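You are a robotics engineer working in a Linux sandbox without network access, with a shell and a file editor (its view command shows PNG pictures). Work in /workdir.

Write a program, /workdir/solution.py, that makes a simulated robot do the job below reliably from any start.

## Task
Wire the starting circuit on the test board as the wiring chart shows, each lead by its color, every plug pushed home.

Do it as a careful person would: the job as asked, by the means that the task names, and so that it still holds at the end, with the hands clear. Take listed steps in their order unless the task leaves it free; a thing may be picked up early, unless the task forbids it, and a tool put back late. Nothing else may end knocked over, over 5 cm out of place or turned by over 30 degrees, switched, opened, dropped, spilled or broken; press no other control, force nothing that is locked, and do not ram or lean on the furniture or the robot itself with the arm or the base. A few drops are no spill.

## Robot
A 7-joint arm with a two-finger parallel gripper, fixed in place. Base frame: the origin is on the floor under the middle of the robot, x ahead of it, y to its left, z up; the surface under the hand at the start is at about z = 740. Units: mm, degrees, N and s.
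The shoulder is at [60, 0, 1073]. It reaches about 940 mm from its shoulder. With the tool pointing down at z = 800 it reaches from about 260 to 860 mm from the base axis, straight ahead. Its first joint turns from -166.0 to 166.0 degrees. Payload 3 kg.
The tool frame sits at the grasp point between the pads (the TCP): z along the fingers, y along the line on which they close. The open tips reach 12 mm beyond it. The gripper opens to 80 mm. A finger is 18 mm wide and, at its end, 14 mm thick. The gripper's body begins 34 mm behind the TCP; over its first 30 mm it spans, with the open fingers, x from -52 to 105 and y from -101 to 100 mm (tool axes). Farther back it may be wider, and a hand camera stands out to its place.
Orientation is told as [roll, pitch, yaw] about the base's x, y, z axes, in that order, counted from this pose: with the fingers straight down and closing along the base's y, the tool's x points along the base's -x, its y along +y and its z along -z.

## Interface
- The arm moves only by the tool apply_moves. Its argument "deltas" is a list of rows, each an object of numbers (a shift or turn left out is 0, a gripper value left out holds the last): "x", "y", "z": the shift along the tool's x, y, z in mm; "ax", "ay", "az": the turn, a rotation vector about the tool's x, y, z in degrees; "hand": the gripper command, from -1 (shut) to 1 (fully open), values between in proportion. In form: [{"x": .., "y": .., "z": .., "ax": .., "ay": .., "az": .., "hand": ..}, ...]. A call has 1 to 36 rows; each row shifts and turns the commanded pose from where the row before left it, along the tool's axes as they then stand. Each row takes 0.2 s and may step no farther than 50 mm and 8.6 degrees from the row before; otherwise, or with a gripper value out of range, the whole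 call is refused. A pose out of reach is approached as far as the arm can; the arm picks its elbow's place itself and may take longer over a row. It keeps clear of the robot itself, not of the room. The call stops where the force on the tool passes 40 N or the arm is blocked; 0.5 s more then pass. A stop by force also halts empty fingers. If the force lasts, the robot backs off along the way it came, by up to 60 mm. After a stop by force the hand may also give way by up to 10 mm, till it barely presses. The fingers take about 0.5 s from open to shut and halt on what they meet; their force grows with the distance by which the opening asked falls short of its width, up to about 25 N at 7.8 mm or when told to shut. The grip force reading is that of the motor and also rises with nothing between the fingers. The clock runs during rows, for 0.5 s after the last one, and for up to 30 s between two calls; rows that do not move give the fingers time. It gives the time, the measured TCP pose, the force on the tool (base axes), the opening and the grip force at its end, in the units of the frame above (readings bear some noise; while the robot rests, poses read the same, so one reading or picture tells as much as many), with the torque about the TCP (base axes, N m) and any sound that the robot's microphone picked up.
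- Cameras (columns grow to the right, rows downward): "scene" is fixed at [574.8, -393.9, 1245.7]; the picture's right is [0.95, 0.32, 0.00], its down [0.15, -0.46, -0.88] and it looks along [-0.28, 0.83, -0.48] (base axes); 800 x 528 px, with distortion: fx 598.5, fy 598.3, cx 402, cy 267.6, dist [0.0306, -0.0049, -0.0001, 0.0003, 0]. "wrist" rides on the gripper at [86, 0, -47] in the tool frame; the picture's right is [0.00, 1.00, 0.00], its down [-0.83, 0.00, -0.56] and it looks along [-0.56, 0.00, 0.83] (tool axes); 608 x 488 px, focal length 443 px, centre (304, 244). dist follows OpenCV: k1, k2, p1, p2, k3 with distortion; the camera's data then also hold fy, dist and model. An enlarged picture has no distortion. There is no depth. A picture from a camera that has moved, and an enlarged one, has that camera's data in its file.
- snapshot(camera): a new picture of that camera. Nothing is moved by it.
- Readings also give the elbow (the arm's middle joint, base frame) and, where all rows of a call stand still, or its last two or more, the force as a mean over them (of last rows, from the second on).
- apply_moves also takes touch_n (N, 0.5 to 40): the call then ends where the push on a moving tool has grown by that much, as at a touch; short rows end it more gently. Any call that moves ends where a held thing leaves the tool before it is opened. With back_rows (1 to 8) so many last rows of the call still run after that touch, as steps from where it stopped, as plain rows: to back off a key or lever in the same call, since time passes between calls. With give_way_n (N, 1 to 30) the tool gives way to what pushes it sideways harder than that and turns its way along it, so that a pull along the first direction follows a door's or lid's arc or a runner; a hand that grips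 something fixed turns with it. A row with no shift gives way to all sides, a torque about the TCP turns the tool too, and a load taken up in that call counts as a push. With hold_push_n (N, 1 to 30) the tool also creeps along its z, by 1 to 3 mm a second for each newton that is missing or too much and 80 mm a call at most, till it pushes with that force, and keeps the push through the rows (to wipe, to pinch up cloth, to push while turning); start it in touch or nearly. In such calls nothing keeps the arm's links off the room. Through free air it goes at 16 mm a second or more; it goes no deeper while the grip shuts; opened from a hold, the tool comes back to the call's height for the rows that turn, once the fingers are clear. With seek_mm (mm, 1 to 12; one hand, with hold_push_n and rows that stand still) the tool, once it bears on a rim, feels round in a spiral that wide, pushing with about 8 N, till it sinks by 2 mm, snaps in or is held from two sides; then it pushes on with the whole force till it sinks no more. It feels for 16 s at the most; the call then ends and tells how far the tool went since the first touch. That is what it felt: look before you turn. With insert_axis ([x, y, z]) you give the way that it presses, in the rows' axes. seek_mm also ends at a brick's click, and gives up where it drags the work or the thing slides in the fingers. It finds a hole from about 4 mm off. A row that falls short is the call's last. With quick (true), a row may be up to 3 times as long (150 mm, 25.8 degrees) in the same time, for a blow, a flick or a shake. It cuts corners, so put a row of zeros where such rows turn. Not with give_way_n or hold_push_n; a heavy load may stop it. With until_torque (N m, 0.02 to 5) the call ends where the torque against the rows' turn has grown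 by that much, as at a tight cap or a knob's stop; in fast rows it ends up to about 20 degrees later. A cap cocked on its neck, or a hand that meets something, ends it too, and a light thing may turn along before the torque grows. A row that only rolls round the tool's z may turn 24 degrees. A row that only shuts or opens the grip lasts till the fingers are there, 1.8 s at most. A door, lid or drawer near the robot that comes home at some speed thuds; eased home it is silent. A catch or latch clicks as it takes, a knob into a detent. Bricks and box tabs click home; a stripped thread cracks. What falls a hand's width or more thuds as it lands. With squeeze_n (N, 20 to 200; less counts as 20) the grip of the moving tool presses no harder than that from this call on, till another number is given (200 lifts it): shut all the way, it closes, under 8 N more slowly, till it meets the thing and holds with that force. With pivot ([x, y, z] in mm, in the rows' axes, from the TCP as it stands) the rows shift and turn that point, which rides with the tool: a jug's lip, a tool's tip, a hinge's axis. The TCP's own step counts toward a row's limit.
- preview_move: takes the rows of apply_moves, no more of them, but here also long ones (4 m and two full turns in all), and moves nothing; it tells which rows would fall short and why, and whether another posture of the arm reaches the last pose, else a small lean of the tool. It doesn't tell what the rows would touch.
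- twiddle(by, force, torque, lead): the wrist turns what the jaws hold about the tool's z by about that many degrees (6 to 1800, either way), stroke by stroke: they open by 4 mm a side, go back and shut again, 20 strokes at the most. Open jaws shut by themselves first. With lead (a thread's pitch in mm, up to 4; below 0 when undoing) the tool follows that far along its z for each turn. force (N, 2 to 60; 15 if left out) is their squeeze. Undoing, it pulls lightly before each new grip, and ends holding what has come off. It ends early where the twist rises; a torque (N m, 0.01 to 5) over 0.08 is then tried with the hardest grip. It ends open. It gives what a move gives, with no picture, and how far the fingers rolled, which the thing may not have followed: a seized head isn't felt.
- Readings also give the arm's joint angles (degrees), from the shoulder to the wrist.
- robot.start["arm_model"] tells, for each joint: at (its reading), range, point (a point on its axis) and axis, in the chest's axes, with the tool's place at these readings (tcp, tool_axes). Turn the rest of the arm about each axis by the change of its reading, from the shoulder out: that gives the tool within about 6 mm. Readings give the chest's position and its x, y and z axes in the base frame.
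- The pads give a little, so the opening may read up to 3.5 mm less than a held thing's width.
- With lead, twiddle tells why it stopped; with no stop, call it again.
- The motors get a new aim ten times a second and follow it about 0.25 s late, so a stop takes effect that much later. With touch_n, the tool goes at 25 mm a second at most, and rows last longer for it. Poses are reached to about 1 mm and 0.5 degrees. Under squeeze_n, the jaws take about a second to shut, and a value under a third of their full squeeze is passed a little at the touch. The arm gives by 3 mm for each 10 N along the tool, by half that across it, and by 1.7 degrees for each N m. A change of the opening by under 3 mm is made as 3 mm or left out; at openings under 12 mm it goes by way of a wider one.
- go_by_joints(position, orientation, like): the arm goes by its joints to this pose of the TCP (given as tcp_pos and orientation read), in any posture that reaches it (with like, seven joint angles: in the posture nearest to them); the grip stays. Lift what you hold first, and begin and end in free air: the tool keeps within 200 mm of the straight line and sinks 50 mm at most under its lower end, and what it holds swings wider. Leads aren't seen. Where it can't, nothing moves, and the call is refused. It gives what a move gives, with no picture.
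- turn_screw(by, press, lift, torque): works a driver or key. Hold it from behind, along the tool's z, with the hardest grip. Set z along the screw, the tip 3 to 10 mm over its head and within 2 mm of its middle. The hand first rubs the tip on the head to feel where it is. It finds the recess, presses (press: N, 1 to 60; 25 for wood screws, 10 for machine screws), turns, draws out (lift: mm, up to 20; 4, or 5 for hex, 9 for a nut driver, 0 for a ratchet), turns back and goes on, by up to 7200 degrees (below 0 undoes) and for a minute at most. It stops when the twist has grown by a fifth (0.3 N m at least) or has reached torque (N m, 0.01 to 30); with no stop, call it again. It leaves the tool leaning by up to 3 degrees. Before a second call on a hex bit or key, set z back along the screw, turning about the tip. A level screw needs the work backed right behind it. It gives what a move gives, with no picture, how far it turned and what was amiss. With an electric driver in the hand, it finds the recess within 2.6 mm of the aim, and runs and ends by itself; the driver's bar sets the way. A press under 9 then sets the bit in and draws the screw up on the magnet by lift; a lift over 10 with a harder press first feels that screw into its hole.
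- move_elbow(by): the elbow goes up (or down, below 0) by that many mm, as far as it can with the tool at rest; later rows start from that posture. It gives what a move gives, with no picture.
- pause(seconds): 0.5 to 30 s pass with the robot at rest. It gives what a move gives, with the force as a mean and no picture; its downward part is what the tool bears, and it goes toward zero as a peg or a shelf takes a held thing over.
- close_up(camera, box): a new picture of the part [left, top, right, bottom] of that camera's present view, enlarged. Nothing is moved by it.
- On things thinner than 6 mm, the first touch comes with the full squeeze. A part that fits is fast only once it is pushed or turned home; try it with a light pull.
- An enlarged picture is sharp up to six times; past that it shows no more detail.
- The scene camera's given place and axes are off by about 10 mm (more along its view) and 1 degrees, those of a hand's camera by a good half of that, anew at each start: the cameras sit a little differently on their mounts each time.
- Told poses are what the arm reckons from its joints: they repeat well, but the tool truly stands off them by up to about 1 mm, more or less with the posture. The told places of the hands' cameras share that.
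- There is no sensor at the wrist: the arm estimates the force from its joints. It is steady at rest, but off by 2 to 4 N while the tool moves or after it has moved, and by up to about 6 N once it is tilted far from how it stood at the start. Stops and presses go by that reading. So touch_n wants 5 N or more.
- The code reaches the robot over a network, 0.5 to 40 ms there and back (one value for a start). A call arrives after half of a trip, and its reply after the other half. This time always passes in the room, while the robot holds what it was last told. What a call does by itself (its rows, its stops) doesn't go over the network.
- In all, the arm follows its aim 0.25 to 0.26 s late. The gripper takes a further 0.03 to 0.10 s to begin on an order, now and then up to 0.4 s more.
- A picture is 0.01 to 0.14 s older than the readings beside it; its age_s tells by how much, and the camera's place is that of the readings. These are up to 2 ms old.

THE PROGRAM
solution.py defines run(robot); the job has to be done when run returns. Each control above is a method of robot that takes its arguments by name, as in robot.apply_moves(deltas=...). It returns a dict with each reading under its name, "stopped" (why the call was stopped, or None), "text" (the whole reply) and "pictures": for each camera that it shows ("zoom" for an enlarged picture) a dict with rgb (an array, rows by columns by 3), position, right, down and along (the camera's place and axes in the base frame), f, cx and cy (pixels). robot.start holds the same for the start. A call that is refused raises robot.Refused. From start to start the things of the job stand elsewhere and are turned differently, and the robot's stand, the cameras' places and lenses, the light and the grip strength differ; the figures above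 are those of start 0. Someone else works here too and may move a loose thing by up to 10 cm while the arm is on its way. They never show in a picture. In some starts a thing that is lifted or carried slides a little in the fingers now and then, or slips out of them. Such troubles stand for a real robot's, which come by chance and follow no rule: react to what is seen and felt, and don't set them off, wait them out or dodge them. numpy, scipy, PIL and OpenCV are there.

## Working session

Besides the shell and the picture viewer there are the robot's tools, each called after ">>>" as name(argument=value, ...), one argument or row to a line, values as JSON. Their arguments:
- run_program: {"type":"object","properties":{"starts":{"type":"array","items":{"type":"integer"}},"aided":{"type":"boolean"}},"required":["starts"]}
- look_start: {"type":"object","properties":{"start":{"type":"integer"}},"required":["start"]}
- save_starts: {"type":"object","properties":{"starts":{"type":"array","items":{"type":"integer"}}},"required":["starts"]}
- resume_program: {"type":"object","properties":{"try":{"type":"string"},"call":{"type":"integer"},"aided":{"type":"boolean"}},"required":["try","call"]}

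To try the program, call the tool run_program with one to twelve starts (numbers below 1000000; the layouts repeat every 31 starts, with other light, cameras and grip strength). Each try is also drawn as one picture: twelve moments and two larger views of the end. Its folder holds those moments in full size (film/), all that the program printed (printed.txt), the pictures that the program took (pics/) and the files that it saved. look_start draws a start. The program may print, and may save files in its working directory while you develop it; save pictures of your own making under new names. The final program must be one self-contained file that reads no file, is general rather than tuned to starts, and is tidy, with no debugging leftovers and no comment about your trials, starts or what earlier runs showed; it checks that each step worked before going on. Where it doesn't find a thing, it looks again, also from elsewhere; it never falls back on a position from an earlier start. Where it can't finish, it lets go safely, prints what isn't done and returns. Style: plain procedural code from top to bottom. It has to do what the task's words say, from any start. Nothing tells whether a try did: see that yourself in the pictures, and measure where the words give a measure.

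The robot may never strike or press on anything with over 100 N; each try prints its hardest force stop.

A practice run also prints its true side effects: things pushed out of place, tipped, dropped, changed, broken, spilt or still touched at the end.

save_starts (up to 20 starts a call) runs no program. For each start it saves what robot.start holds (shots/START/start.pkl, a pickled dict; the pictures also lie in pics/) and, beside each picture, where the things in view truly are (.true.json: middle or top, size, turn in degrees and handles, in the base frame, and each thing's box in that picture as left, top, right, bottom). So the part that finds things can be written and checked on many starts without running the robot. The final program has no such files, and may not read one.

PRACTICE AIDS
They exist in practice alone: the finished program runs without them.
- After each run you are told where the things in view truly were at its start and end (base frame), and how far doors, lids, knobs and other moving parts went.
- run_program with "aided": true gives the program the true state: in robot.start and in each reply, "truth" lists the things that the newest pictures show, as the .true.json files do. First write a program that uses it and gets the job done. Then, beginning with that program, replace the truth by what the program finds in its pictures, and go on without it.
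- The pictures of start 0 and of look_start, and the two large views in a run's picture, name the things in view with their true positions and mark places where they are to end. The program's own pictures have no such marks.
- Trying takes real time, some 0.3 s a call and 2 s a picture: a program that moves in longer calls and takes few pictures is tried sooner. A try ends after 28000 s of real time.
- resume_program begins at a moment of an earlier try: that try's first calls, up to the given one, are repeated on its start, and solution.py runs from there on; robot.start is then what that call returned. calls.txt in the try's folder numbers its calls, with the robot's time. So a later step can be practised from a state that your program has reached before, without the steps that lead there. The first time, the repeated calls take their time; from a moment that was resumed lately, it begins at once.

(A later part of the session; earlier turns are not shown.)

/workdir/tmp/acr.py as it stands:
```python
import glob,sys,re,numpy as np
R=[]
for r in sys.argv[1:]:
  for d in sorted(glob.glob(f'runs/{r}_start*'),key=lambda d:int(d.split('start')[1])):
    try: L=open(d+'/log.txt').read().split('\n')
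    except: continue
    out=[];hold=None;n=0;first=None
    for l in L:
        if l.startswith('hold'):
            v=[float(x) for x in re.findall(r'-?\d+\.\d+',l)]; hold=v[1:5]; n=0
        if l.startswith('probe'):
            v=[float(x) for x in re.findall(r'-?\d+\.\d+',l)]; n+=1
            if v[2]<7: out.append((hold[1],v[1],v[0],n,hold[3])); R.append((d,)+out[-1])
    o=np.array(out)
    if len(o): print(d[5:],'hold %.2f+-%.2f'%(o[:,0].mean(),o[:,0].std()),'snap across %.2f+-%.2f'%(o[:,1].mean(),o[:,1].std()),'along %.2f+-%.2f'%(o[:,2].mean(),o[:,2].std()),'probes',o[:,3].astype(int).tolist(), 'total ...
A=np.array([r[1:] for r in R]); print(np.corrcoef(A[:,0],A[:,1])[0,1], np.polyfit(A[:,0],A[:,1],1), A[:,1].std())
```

```bash
cd /workdir && cp -r src tmp/src_063 && python res.py 063; python tmp/acr.py 063; grep -n -i "force\|block" runs/063_start102/log.txt | head; grep -n "hooked\|stuck\|snag\|unplug\|pressed\|take: \|REFUSED" runs/063_start*/log.txt | grep -v scene
```

```text
 88  W!+0 W!+0 G..!+0 G.!+0 YA Y!+0 Ys[F] Yjr+no Y!+0 R!+0 R!+0 BA Bjr+1 Bjr+0 C OK
 93  W!+0 W!+0 G!+1 G!+0 Y!+0 Y!+0 Rjr+1 R!+0 BA Bjr+0 B!+0 C OK
 94  W.....!+0 W!+1 GA G!+0 Gs G!+0 YA Y..........A Y..!+1 Y!+0 R!+0 R!+0 B!+1 B!+0 C OK
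 95  W!+1 W!+0 G!+1 Gs G!+0 Y!+2 Y!+0 R!+1 R!+1 B!+0 B!+1 C OK
 96  W!+0 W..!+1 GA G.jr+0 G!+0 YA Y!+1 Y!+0 R!+0 R..!+1 BA B....!+0 B!+2 C OK
 97  WA W!+0 Wjr+0 G!+0 G.!+0 Y!+1 Ys Y!+0 R!+0 R!+1 B!+0 B.!+0 C OK
 98  W!+1 W!+1 G!+0 G!+1 YA Y..!+0 Ys Y!+0 R!+0 R!+0 BA B!+0 B!+1 C OK
 99  W!+1 W.!+0 G!+0 Gs G!+0 YA Y!+0 Y!+0 R!+0 R!+0 BA Bjr+0 B......jr+0 C OK
100  W!+1 W.!+1 G!+1 Gs G!+0 YA Y!+1 Y!+0 RcA R!+0 Rjr+0 BcA B..!+2 B!+0 C OK
101  W!+0 W!+1 G!+1 G!+0 YA Y!+0 Y!+1 RcA R!+0 R!+0 BA Bjr+0 B!+1 C(2.2) C OK
102  W!+0 W!+1[F][hook][F][hook] GA G..!+0 Gjr+0 Y!+0 Y!+1 RcA R!+0 R.!+0 BA B!+0 B.!+0 C(0.6)[F](1.9) C OK
103  Wjr+0 W!+0 G!+0 Gs Gjr+no G!+0 YA Y!+1 Yjr+0 Rjr+0 R.!+0 BA[F] B!+0 B!+0 C OK
063_start88 hold 0.55+-0.28 snap across 0.35+-0.68 along -0.09+-0.72 probes [1, 1, 3, 2, 1, 1, 1, 1, 1, 1, 1] total 14
063_start93 hold -0.17+-0.22 snap across 0.11+-0.24 along 1.16+-0.98 probes [1, 1, 1, 1, 1, 1, 1, 1, 1, 1] total 10
063_start94 hold -0.77+-0.35 snap across -0.02+-0.55 along 0.79+-0.53 probes [6, 1, 1, 1, 3, 1, 1, 1, 1, 1] total 27
063_start95 hold -0.25+-0.26 snap across -0.38+-0.36 along 0.85+-0.87 probes [1, 1, 1, 1, 1, 1, 1, 1, 1, 1] total 10
063_start96 hold 0.49+-0.29 snap across 0.15+-0.30 along -0.36+-0.70 probes [1, 3, 2, 1, 1, 1, 1, 3, 5, 1] total 19
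063_start97 hold 0.26+-0.21 snap across 0.13+-0.14 along 0.96+-1.03 probes [1, 1, 1, 2, 1, 1, 1, 1, 1, 2] total 12
063_start98 hold 0.44+-0.23 snap across -0.18+-0.13 along 0.67+-0.52 probes [1, 1, 1, 1, 3, 1, 1, 1, 1, 1] total 12
063_start99 hold -0.66+-0.28 snap across 0.02+-0.29 along 0.42+-0.71 probes [1, 2, 1, 1, 1, 1, 1, 1, 1, 7] total 17
063_start100 hold -0.13+-0.47 snap across -0.24+-0.25 along 0.40+-1.32 probes [1, 2, 1, 1, 1, 1, 1, 1, 3, 1] total 13
063_start101 hold 0.00+-0.18 snap across -0.03+-0.25 along 0.47+-1.49 probes [1, 1, 1, 1, 1, 1, 1, 1, 1, 1] total 10
063_start102 hold -0.01+-0.35 snap across -0.01+-0.27 along 1.39+-1.14 probes [1, 1, 3, 1, 1, 1, 1, 2, 1, 2] total 14
063_start103 hold 0.56+-0.24 snap across -0.24+-0.14 along 0.90+-0.76 probes [1, 1, 1, 1, 1, 1, 1, 1, 2, 1, 1] total 12
0.24374172708782404 [ 0.18453719 -0.03289762] 0.3956548122401699
183:   mv t=209.9 n=21 [-48.2, 5.4, 131.3] sw 141 tilt -41 F [1.2, 1.3, -2.2] w 23.2 [-45, 47, 44, 96, -6, 82, -138]  stopped in row 9: the force on the tool changed by as much as was asked; the commanded pos
188:   mv t=221.3 n=14 [-33.8, 24.2, 154.4] sw 137 tilt 46 F [2.2, -0.5, -4.2] w 23.2 [-10, 16, 11, 130, -95, 33, -50]  stopped in row 5: the force on the tool changed by as much as was asked; the commanded pos
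920:   mv t=1073.4 n=1 [-90.8, -45.3, 69.5] sw -39 tilt -0 F [0.9, -2.3, -0.5] w 15.8 [22, 22, -16, 135, 16, 24, 28]  stopped in row 1: the force on the tool passed its limit at 40 N (the readings are from af
runs/063_start101/log.txt:873:pressed 2.2 12.7
runs/063_start102/log.txt:184:hooked [-33.12, 23.69, 123.54] 45
runs/063_start102/log.txt:189:hooked [-84.24, 40.61, 123.54] 45
runs/063_start102/log.txt:919:pressed 0.6 11.5
runs/063_start102/log.txt:934:pressed 1.9 11.5
```

View /workdir/runs/063_start102/film.png

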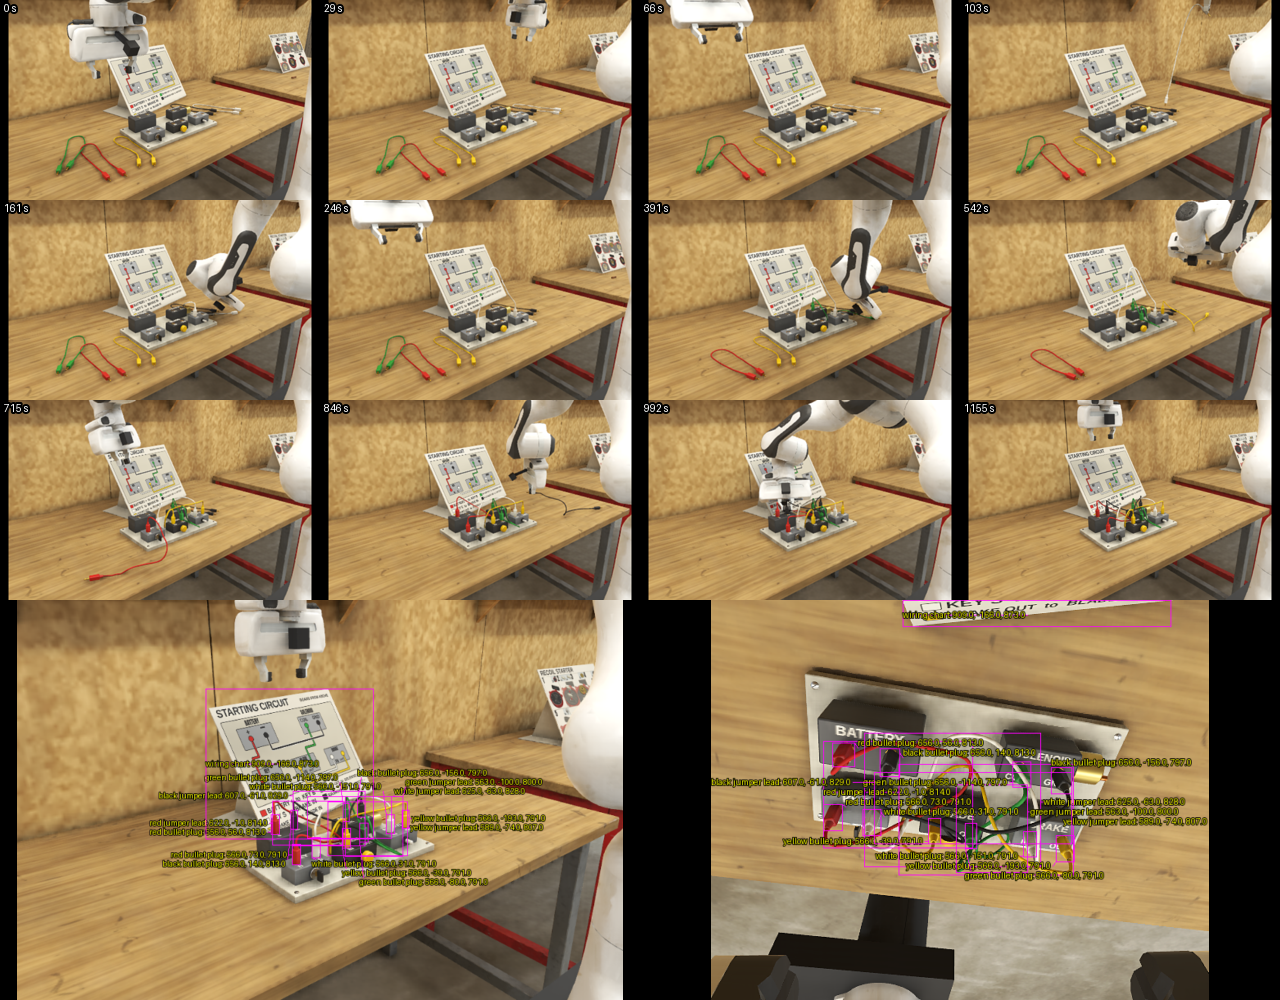

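```bash
cd /workdir && grep -n "probe\|hold\|^high\|plan\|== wire\|close\|scene\|rings" runs/063_start94/log.txt | cut -c1-150 | head -75; echo; grep -n "probe\|hold\|^high\|plan\|== wire\|close" runs/063_start99/log.txt | tail -14; sed -n 905,936p runs/063_start102/log.txt | cut -c1-210
```

```text
9:rings 9 [317.43, -323.55, 739.93, -134.21] [0.0, 0.02, -1.14, 0.08, -0.07, -0.0]
14:rings 19 [318.36, -332.45, 739.89, -134.38] [-5.39, 7.03, -0.71, 0.1, -0.11, 0.2]
19:rings 25 [318.31, -332.1, 739.36, -134.85] [-5.17, 6.19, 0.0, 0.01, -0.11, 0.68]
24:rings 34 [318.67, -332.16, 741.26, -134.37] [-5.87, 6.68, -1.76, 0.04, 0.01, 0.19]
30:rings 44 [318.76, -332.01, 740.97, -134.67] [-5.29, 6.49, -1.41, 0.03, -0.04, 0.5]
35:rings 49 [318.76, -332.01, 740.9, -134.77] [-4.92, 6.5, -1.35, 0.04, -0.1, 0.59]
40:rings 58 [318.71, -331.94, 740.86, -134.78] [-4.83, 7.15, -1.51, 0.15, -0.12, 0.58]
85:== wire white ['BRAKE IN', 'KEY S'] [0, 0] t 91.8
93:   close 0.68 [312.21, 22.36, 6.69] -102.48 rise 0.47
99:plan KEY S -65.0 175.0
107:high 0.88 [19.6, -0.2, -9.5, 0.0]
110:hold 0.8500000238418579 [19.2, -0.6, -9.5, 0.0] low 0.8500000238418579 [19.2, -0.6, -9.5, 0.0]
111:   scene 1 hover KEY S
115:probe [-0.72, -0.6, 14.34] asked 4.3   [-1.7, 1.4, 16.3]
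123:probe [0.88, -0.03, 14.14] asked 3.66   [-2.0, 1.6, 12.3]
130:probe [-2.12, -0.27, 14.54] asked 3.66   [-4.3, 1.5, 12.3]
136:probe [-1.36, 1.5, 14.64] asked 3.46   [-1.9, 1.9, 12.0]
142:probe [2.96, 0.1, 14.24] asked 3.36   [-1.3, 0.7, 12.0]
158:probe [-0.21, 0.64, 0.04] asked 18.76       snap [3.0, -0.8, 13.1]
179:== wire white ['BRAKE IN'] [0] t 185.8
187:   close 0.69 [-359.22, -12.74, 7.5] -159.35 rise 0.62
194:plan BRAKE IN 30.0 15.45
200:high 0.9100000262260437 [19.74, -0.5, -9.5, -4.0]
203:hold 0.8899999856948853 [19.94, -0.1, -9.5, -2.0] low 0.8899999856948853 [19.94, -0.1, -9.5, -2.0]
204:   scene 2 hover BRAKE IN
216:probe [0.57, 1.08, 0.3] asked 15.4     snap [2.9, -0.3, 7.1]
223:   scene 3 done
234:== wire green ['BLADE OUT', 'SOLENOID COIL'] [0, 0] t 263.4
245:   close 0.89 [-481.76, 20.7, 5.88] -52.04 rise -0.62
269:== wire green ['BLADE OUT', 'SOLENOID COIL'] [0, 0] t 309.0
278:   close 0.79 [-182.57, 93.08, 5.62] 7.77 rise 0.78
285:plan SOLENOID COIL 95.0 -20.0
294:high 0.9900000095367432 [19.38, -1.1, -9.5, 0.0]
297:hold 0.9800000190734863 [19.58, -1.3, -9.5, 0.0] low 0.9800000190734863 [19.58, -1.3, -9.5, 0.0]
298:   scene 4 hover SOLENOID COIL
313:probe [0.82, -0.48, -0.04] asked 18.24       snap [1.2, -3.4, 10.9]
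330:== wire green ['BLADE OUT'] [30] t 384.8
339:   close 0.8 [282.44, -35.82, 7.75] 12.27 rise -0.78
356:== wire green ['BLADE OUT'] [0] t 413.5
364:   close 0.81 [297.5, 59.64, 9.0] 41.96 rise 0.0
370:plan BLADE OUT 100.0 12.89
376:high 1.0 [19.34, -0.7, -9.5, 2.0]
379:hold 1.0 [19.34, -0.7, -9.5, 2.0] low 0.699999988079071 [19.2, 1.4, -9.5, 0.0]
380:   scene 5 hover BLADE OUT
393:probe [1.34, -0.0, -0.2] asked 16.5      snap [-3.8, 3.7, 11.9]
400:   scene 6 done
410:== wire yellow ['BLADE IN', 'BRAKE OUT'] [0, 0] t 492.9
421:   close 1.0 [-110.79, -140.71, 6.06] -91.48 rise 0.16
443:== wire yellow ['BLADE IN', 'BRAKE OUT'] [0, 0] t 542.3
451:   close 0.9 [-257.53, 57.65, 10.56] 46.02 rise 13.59
458:plan BRAKE OUT -70.0 5.0
469:high 0.8600000143051147 [17.8, -0.2, -9.5, 0.0]
472:hold 0.9200000166893005 [18.1, -0.5, -9.5, 0.0] low 0.9200000166893005 [18.1, -0.5, -9.5, 0.0]
473:   scene 7 hover BRAKE OUT
479:probe [-0.22, 0.02, 14.64] asked 4.3   [-2.2, 1.0, 15.7]
486:probe [-2.62, 0.45, 14.54] asked 3.36   [-2.7, 0.8, 14.5]
494:probe [1.39, 0.11, 14.64] asked 3.36   [-2.6, 0.0, 15.2]
500:probe [-0.93, -1.07, 14.44] asked 3.36   [-2.5, -0.9, 13.9]
508:probe [-4.39, -0.25, 14.84] asked 3.36   [-1.1, -0.4, 14.0]
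515:probe [3.85, -0.0, 14.54] asked 3.16   [-1.3, -0.9, 13.7]
522:probe [-0.57, 1.51, 14.54] asked 3.16   [-1.5, -0.2, 14.1]
530:probe [1.55, -2.91, 14.34] asked 3.16   [-1.9, -0.6, 10.1]
536:probe [-2.92, -1.53, 14.34] asked 3.16   [-2.6, -0.7, 10.1]
542:probe [-6.53, 0.06, 14.84] asked 3.16   [-1.6, 0.1, 13.8]
564:== wire yellow ['BLADE IN', 'BRAKE OUT'] [0, 0] t 664.6
573:   close 0.81 [308.36, 107.43, 8.25] 139.96 rise 0.31
580:plan BRAKE OUT -60.0 30.0
589:high 0.9599999785423279 [19.62, -0.3, -9.5, -2.0]
592:hold 0.9599999785423279 [19.74, -0.3, -9.5, -2.0] low 0.9599999785423279 [19.74, -0.3, -9.5, -2.0]
593:   scene 8 hover BRAKE OUT
598:probe [0.05, -0.29, 14.3] asked 4.32   [-1.8, 0.8, 13.5]
604:probe [1.81, 0.07, 13.9] asked 3.7   [-1.0, 0.1, 8.7]
621:probe [0.99, 0.07, 0.3] asked 16.3       snap [-6.4, 0.2, 9.2]
636:== wire yellow ['BLADE IN'] [0] t 744.8
644:   close 0.86 [334.39, 83.22, 8.19] 98.09 rise -0.31

654:hold 0.9900000095367432 [19.26, -0.3, -9.5, 0.0] low 0.9900000095367432 [19.26, -0.3, -9.5, 0.0]
677:probe [1.51, 0.41, 4.24] asked 16.56           [-0.4, 2.7, 22.6]
694:== wire black ['BATTERY -'] [0] t 896.0
703:   close 0.53 [321.98, -52.01, 2.75] -9.59 rise 7.34
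710:plan BATTERY - 105.0 15.31
716:high 1.0 [23.86, -0.7, -9.5, 12.0]
719:hold 1.0 [23.94, -0.9, -9.5, 10.0] low 1.0 [23.94, -0.9, -9.5, 10.0]
725:probe [-4.57, -0.04, 12.86] asked 4.8   [-4.3, -1.1, 12.3]
732:probe [-6.83, 0.04, 12.36] asked 5.14   [-4.3, -1.2, 12.3]
738:probe [-2.19, 0.37, 12.76] asked 5.14   [-4.0, -1.7, 12.2]
746:probe [0.96, 0.15, 12.66] asked 5.14   [-3.9, -0.8, 13.1]
754:probe [-3.79, -0.97, 12.86] asked 5.14   [-4.3, 0.0, 12.3]
760:probe [-4.8, 1.06, 13.06] asked 5.14   [-4.3, 0.2, 13.0]
784:probe [1.0, -0.06, 0.56] asked 18.74           [-1.2, -1.6, 13.7]
   zoom SOLENOID GND 100 124
   pic 125
   zoom BATTERY - 100 125
check -0.2 {'BRAKE IN': '0.79 0.6', 'KEY S': '0.79 1.2', 'SOLENOID COIL': '0.84 0.2', 'BLADE OUT': '0.82 2.0', 'BRAKE OUT': '0.85 -0.4', 'BLADE IN': '0.88 -0.0', 'KEY B': '0.82 0.1', 'BATTERY +': '0.81 -0.1', '
from above KEY S [(1, -126, np.float64(15.2)), (1, 54, np.float64(15.2)), (1, -36, np.float64(14.7))]
   mv t=1056.3 n=1 [-24.7, 136.7, 243.8] sw 193 tilt -15 F [1.4, -0.4, -1.4] w 80.0 [0, 40, -3, 71, -2, 84, -192]  
   mv t=1063.9 n=35 [-90.4, -45.0, 245.9] sw -39 tilt 0 F [1.0, -0.4, -0.3] w 21.8 [22, -1, -18, 133, 0, 48, 40]  
   mv t=1064.8 n=2 [-90.3, -44.8, 189.5] sw -39 tilt 0 F [2.0, -1.0, 0.8] w 21.8 [22, 5, -18, 135, 2, 40, 37]  
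   mv t=1068.3 n=15 [-91.1, -44.9, 72.0] sw -39 tilt 0 F [0.4, 0.5, 1.5] w 21.8 [22, 22, -17, 135, 15, 24, 28]  
   mv t=1069.0 n=1 [-91.1, -44.8, 70.3] sw -39 tilt 0 F [0.1, 0.9, 1.0] w 21.8 [22, 22, -17, 135, 15, 24, 28]  
   mv t=1069.9 n=1 [-90.8, -45.2, 70.0] sw -39 tilt -0 F [0.0, -0.1, -0.2] w 11.5 [22, 22, -17, 135, 15, 24, 28]  
   mv t=1071.6 n=6 [-90.8, -45.2, 69.4] sw -39 tilt -0 F [-5.7, 0.1, 17.4] w 11.5 [22, 22, -16, 135, 16, 24, 28]  
   mv t=1072.7 n=3 [-90.8, -45.2, 69.5] sw -39 tilt -0 F [0.4, 0.7, 0.5] w 11.5 [22, 22, -16, 135, 15, 24, 28]  
further 0.6      snap                            
pressed 0.6 11.5
   mv t=1073.4 n=1 [-90.8, -45.3, 69.5] sw -39 tilt -0 F [0.9, -2.3, -0.5] w 15.8 [22, 22, -16, 135, 16, 24, 28]  stopped in row 1: the force on the tool passed its limit at 40 N (the readings are from af
   mv t=1074.1 n=1 [-90.8, -45.4, 69.7] sw -39 tilt -0 F [1.9, -1.2, -0.8] w 22.5 [22, 22, -16, 135, 15, 24, 28]  
   mv t=1082.9 n=18 [-90.2, -45.9, 275.2] sw -39 tilt -0 F [2.9, -1.2, 0.5] w 22.5 [25, -4, -21, 131, -2, 52, 40]  
from above BLADE OUT [(1, -167, np.float64(15.4)), (1, 13, np.float64(15.4)), (1, -77, np.float64(15.2))]
   mv t=1084.3 n=1 [-90.3, -45.9, 275.0] sw -39 tilt -0 F [3.0, -1.2, 0.5] w 22.5 [25, -4, -21, 131, -2, 52, 40]  
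   mv t=1085.1 n=0 [-90.3, -45.9, 275.1] sw -39 tilt -0 F [2.9, -1.2, 0.5] w 22.5 [25, -4, -21, 131, -2, 52, 40]  
   mv t=1087.0 n=7 [20.2, -44.4, 244.7] sw -69 tilt -0 F [0.5, -1.2, 2.0] w 22.5 [18, 0, -26, 132, 0, 48, 68]  
   mv t=1087.9 n=2 [21.1, -45.4, 190.6] sw -69 tilt -0 F [0.7, -0.3, -2.2] w 22.5 [17, 6, -26, 134, 4, 40, 65]  
   mv t=1092.1 n=16 [21.2, -45.1, 71.0] sw -69 tilt 0 F [0.0, 0.4, 1.4] w 22.5 [14, 23, -21, 134, 20, 25, 54]  
   mv t=1092.8 n=1 [21.1, -44.7, 70.7] sw -69 tilt -0 F [0.6, 1.9, -0.7] w 22.5 [14, 24, -21, 134, 19, 26, 54]  
   mv t=1093.7 n=1 [20.7, -44.5, 70.8] sw -69 tilt -0 F [1.7, 2.7, -1.3] w 11.5 [14, 24, -21, 134, 19, 26, 54]  
   mv t=1095.4 n=6 [20.8, -44.6, 68.9] sw -69 tilt 0 F [-3.6, 1.9, 10.8] w 11.5 [14, 24, -21, 134, 19, 26, 54]  
   mv t=1096.3 n=2 [20.7, -44.6, 68.9] sw -69 tilt -0 F [0.9, 1.2, -2.3] w 11.5 [14, 24, -21, 134, 19, 25, 54]  
further 1.9      snap                                       
pressed 1.9 11.5
   mv t=1097.2 n=1 [20.8, -44.5, 69.3] sw -69 tilt 0 F [1.1, 0.4, -1.2] w 23.2 [14, 24, -21, 134, 19, 26, 54]  
   mv t=1106.0 n=18 [20.2, -44.7, 274.7] sw -69 tilt -0 F [1.3, -3.0, -1.0] w 23.5 [19, -3, -28, 130, -2, 52, 69]  
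```

```bash
cd /workdir && grep -n -B2 "^chart" runs/063_start102/log.txt | cut -c1-120; python - <<'EOF'
import cv2,re
L=open('runs/063_start102/log.txt').read().split('\n')
i=[k for k,l in enumerate(L) if l.startswith('chart')][0]
n=int(L[i-1].split()[-1])
im=cv2.imread('runs/063_start102/v%03d.png'%n)
cv2.imwrite('tmp/m1.png',cv2.resize(im,None,fx=2,fy=2,interpolation=cv2.INTER_CUBIC))
EOF
python final.py
```

```text
39-   mv t=61.2 n=1 [7.7, 57.5, 514.7] sw -0 tilt 2 F [1.6, -1.1, 0.4] w 80.0 [-13, 13, 8, 74, -2, 95, 1]  
40-   pic 8
41:chart 0.8299999833106995 [906.49, -162.27, 740.56, -75.88]
unused top: []
undefined in move {'opening', 'step'}
1730 lines; 0 over 120
```

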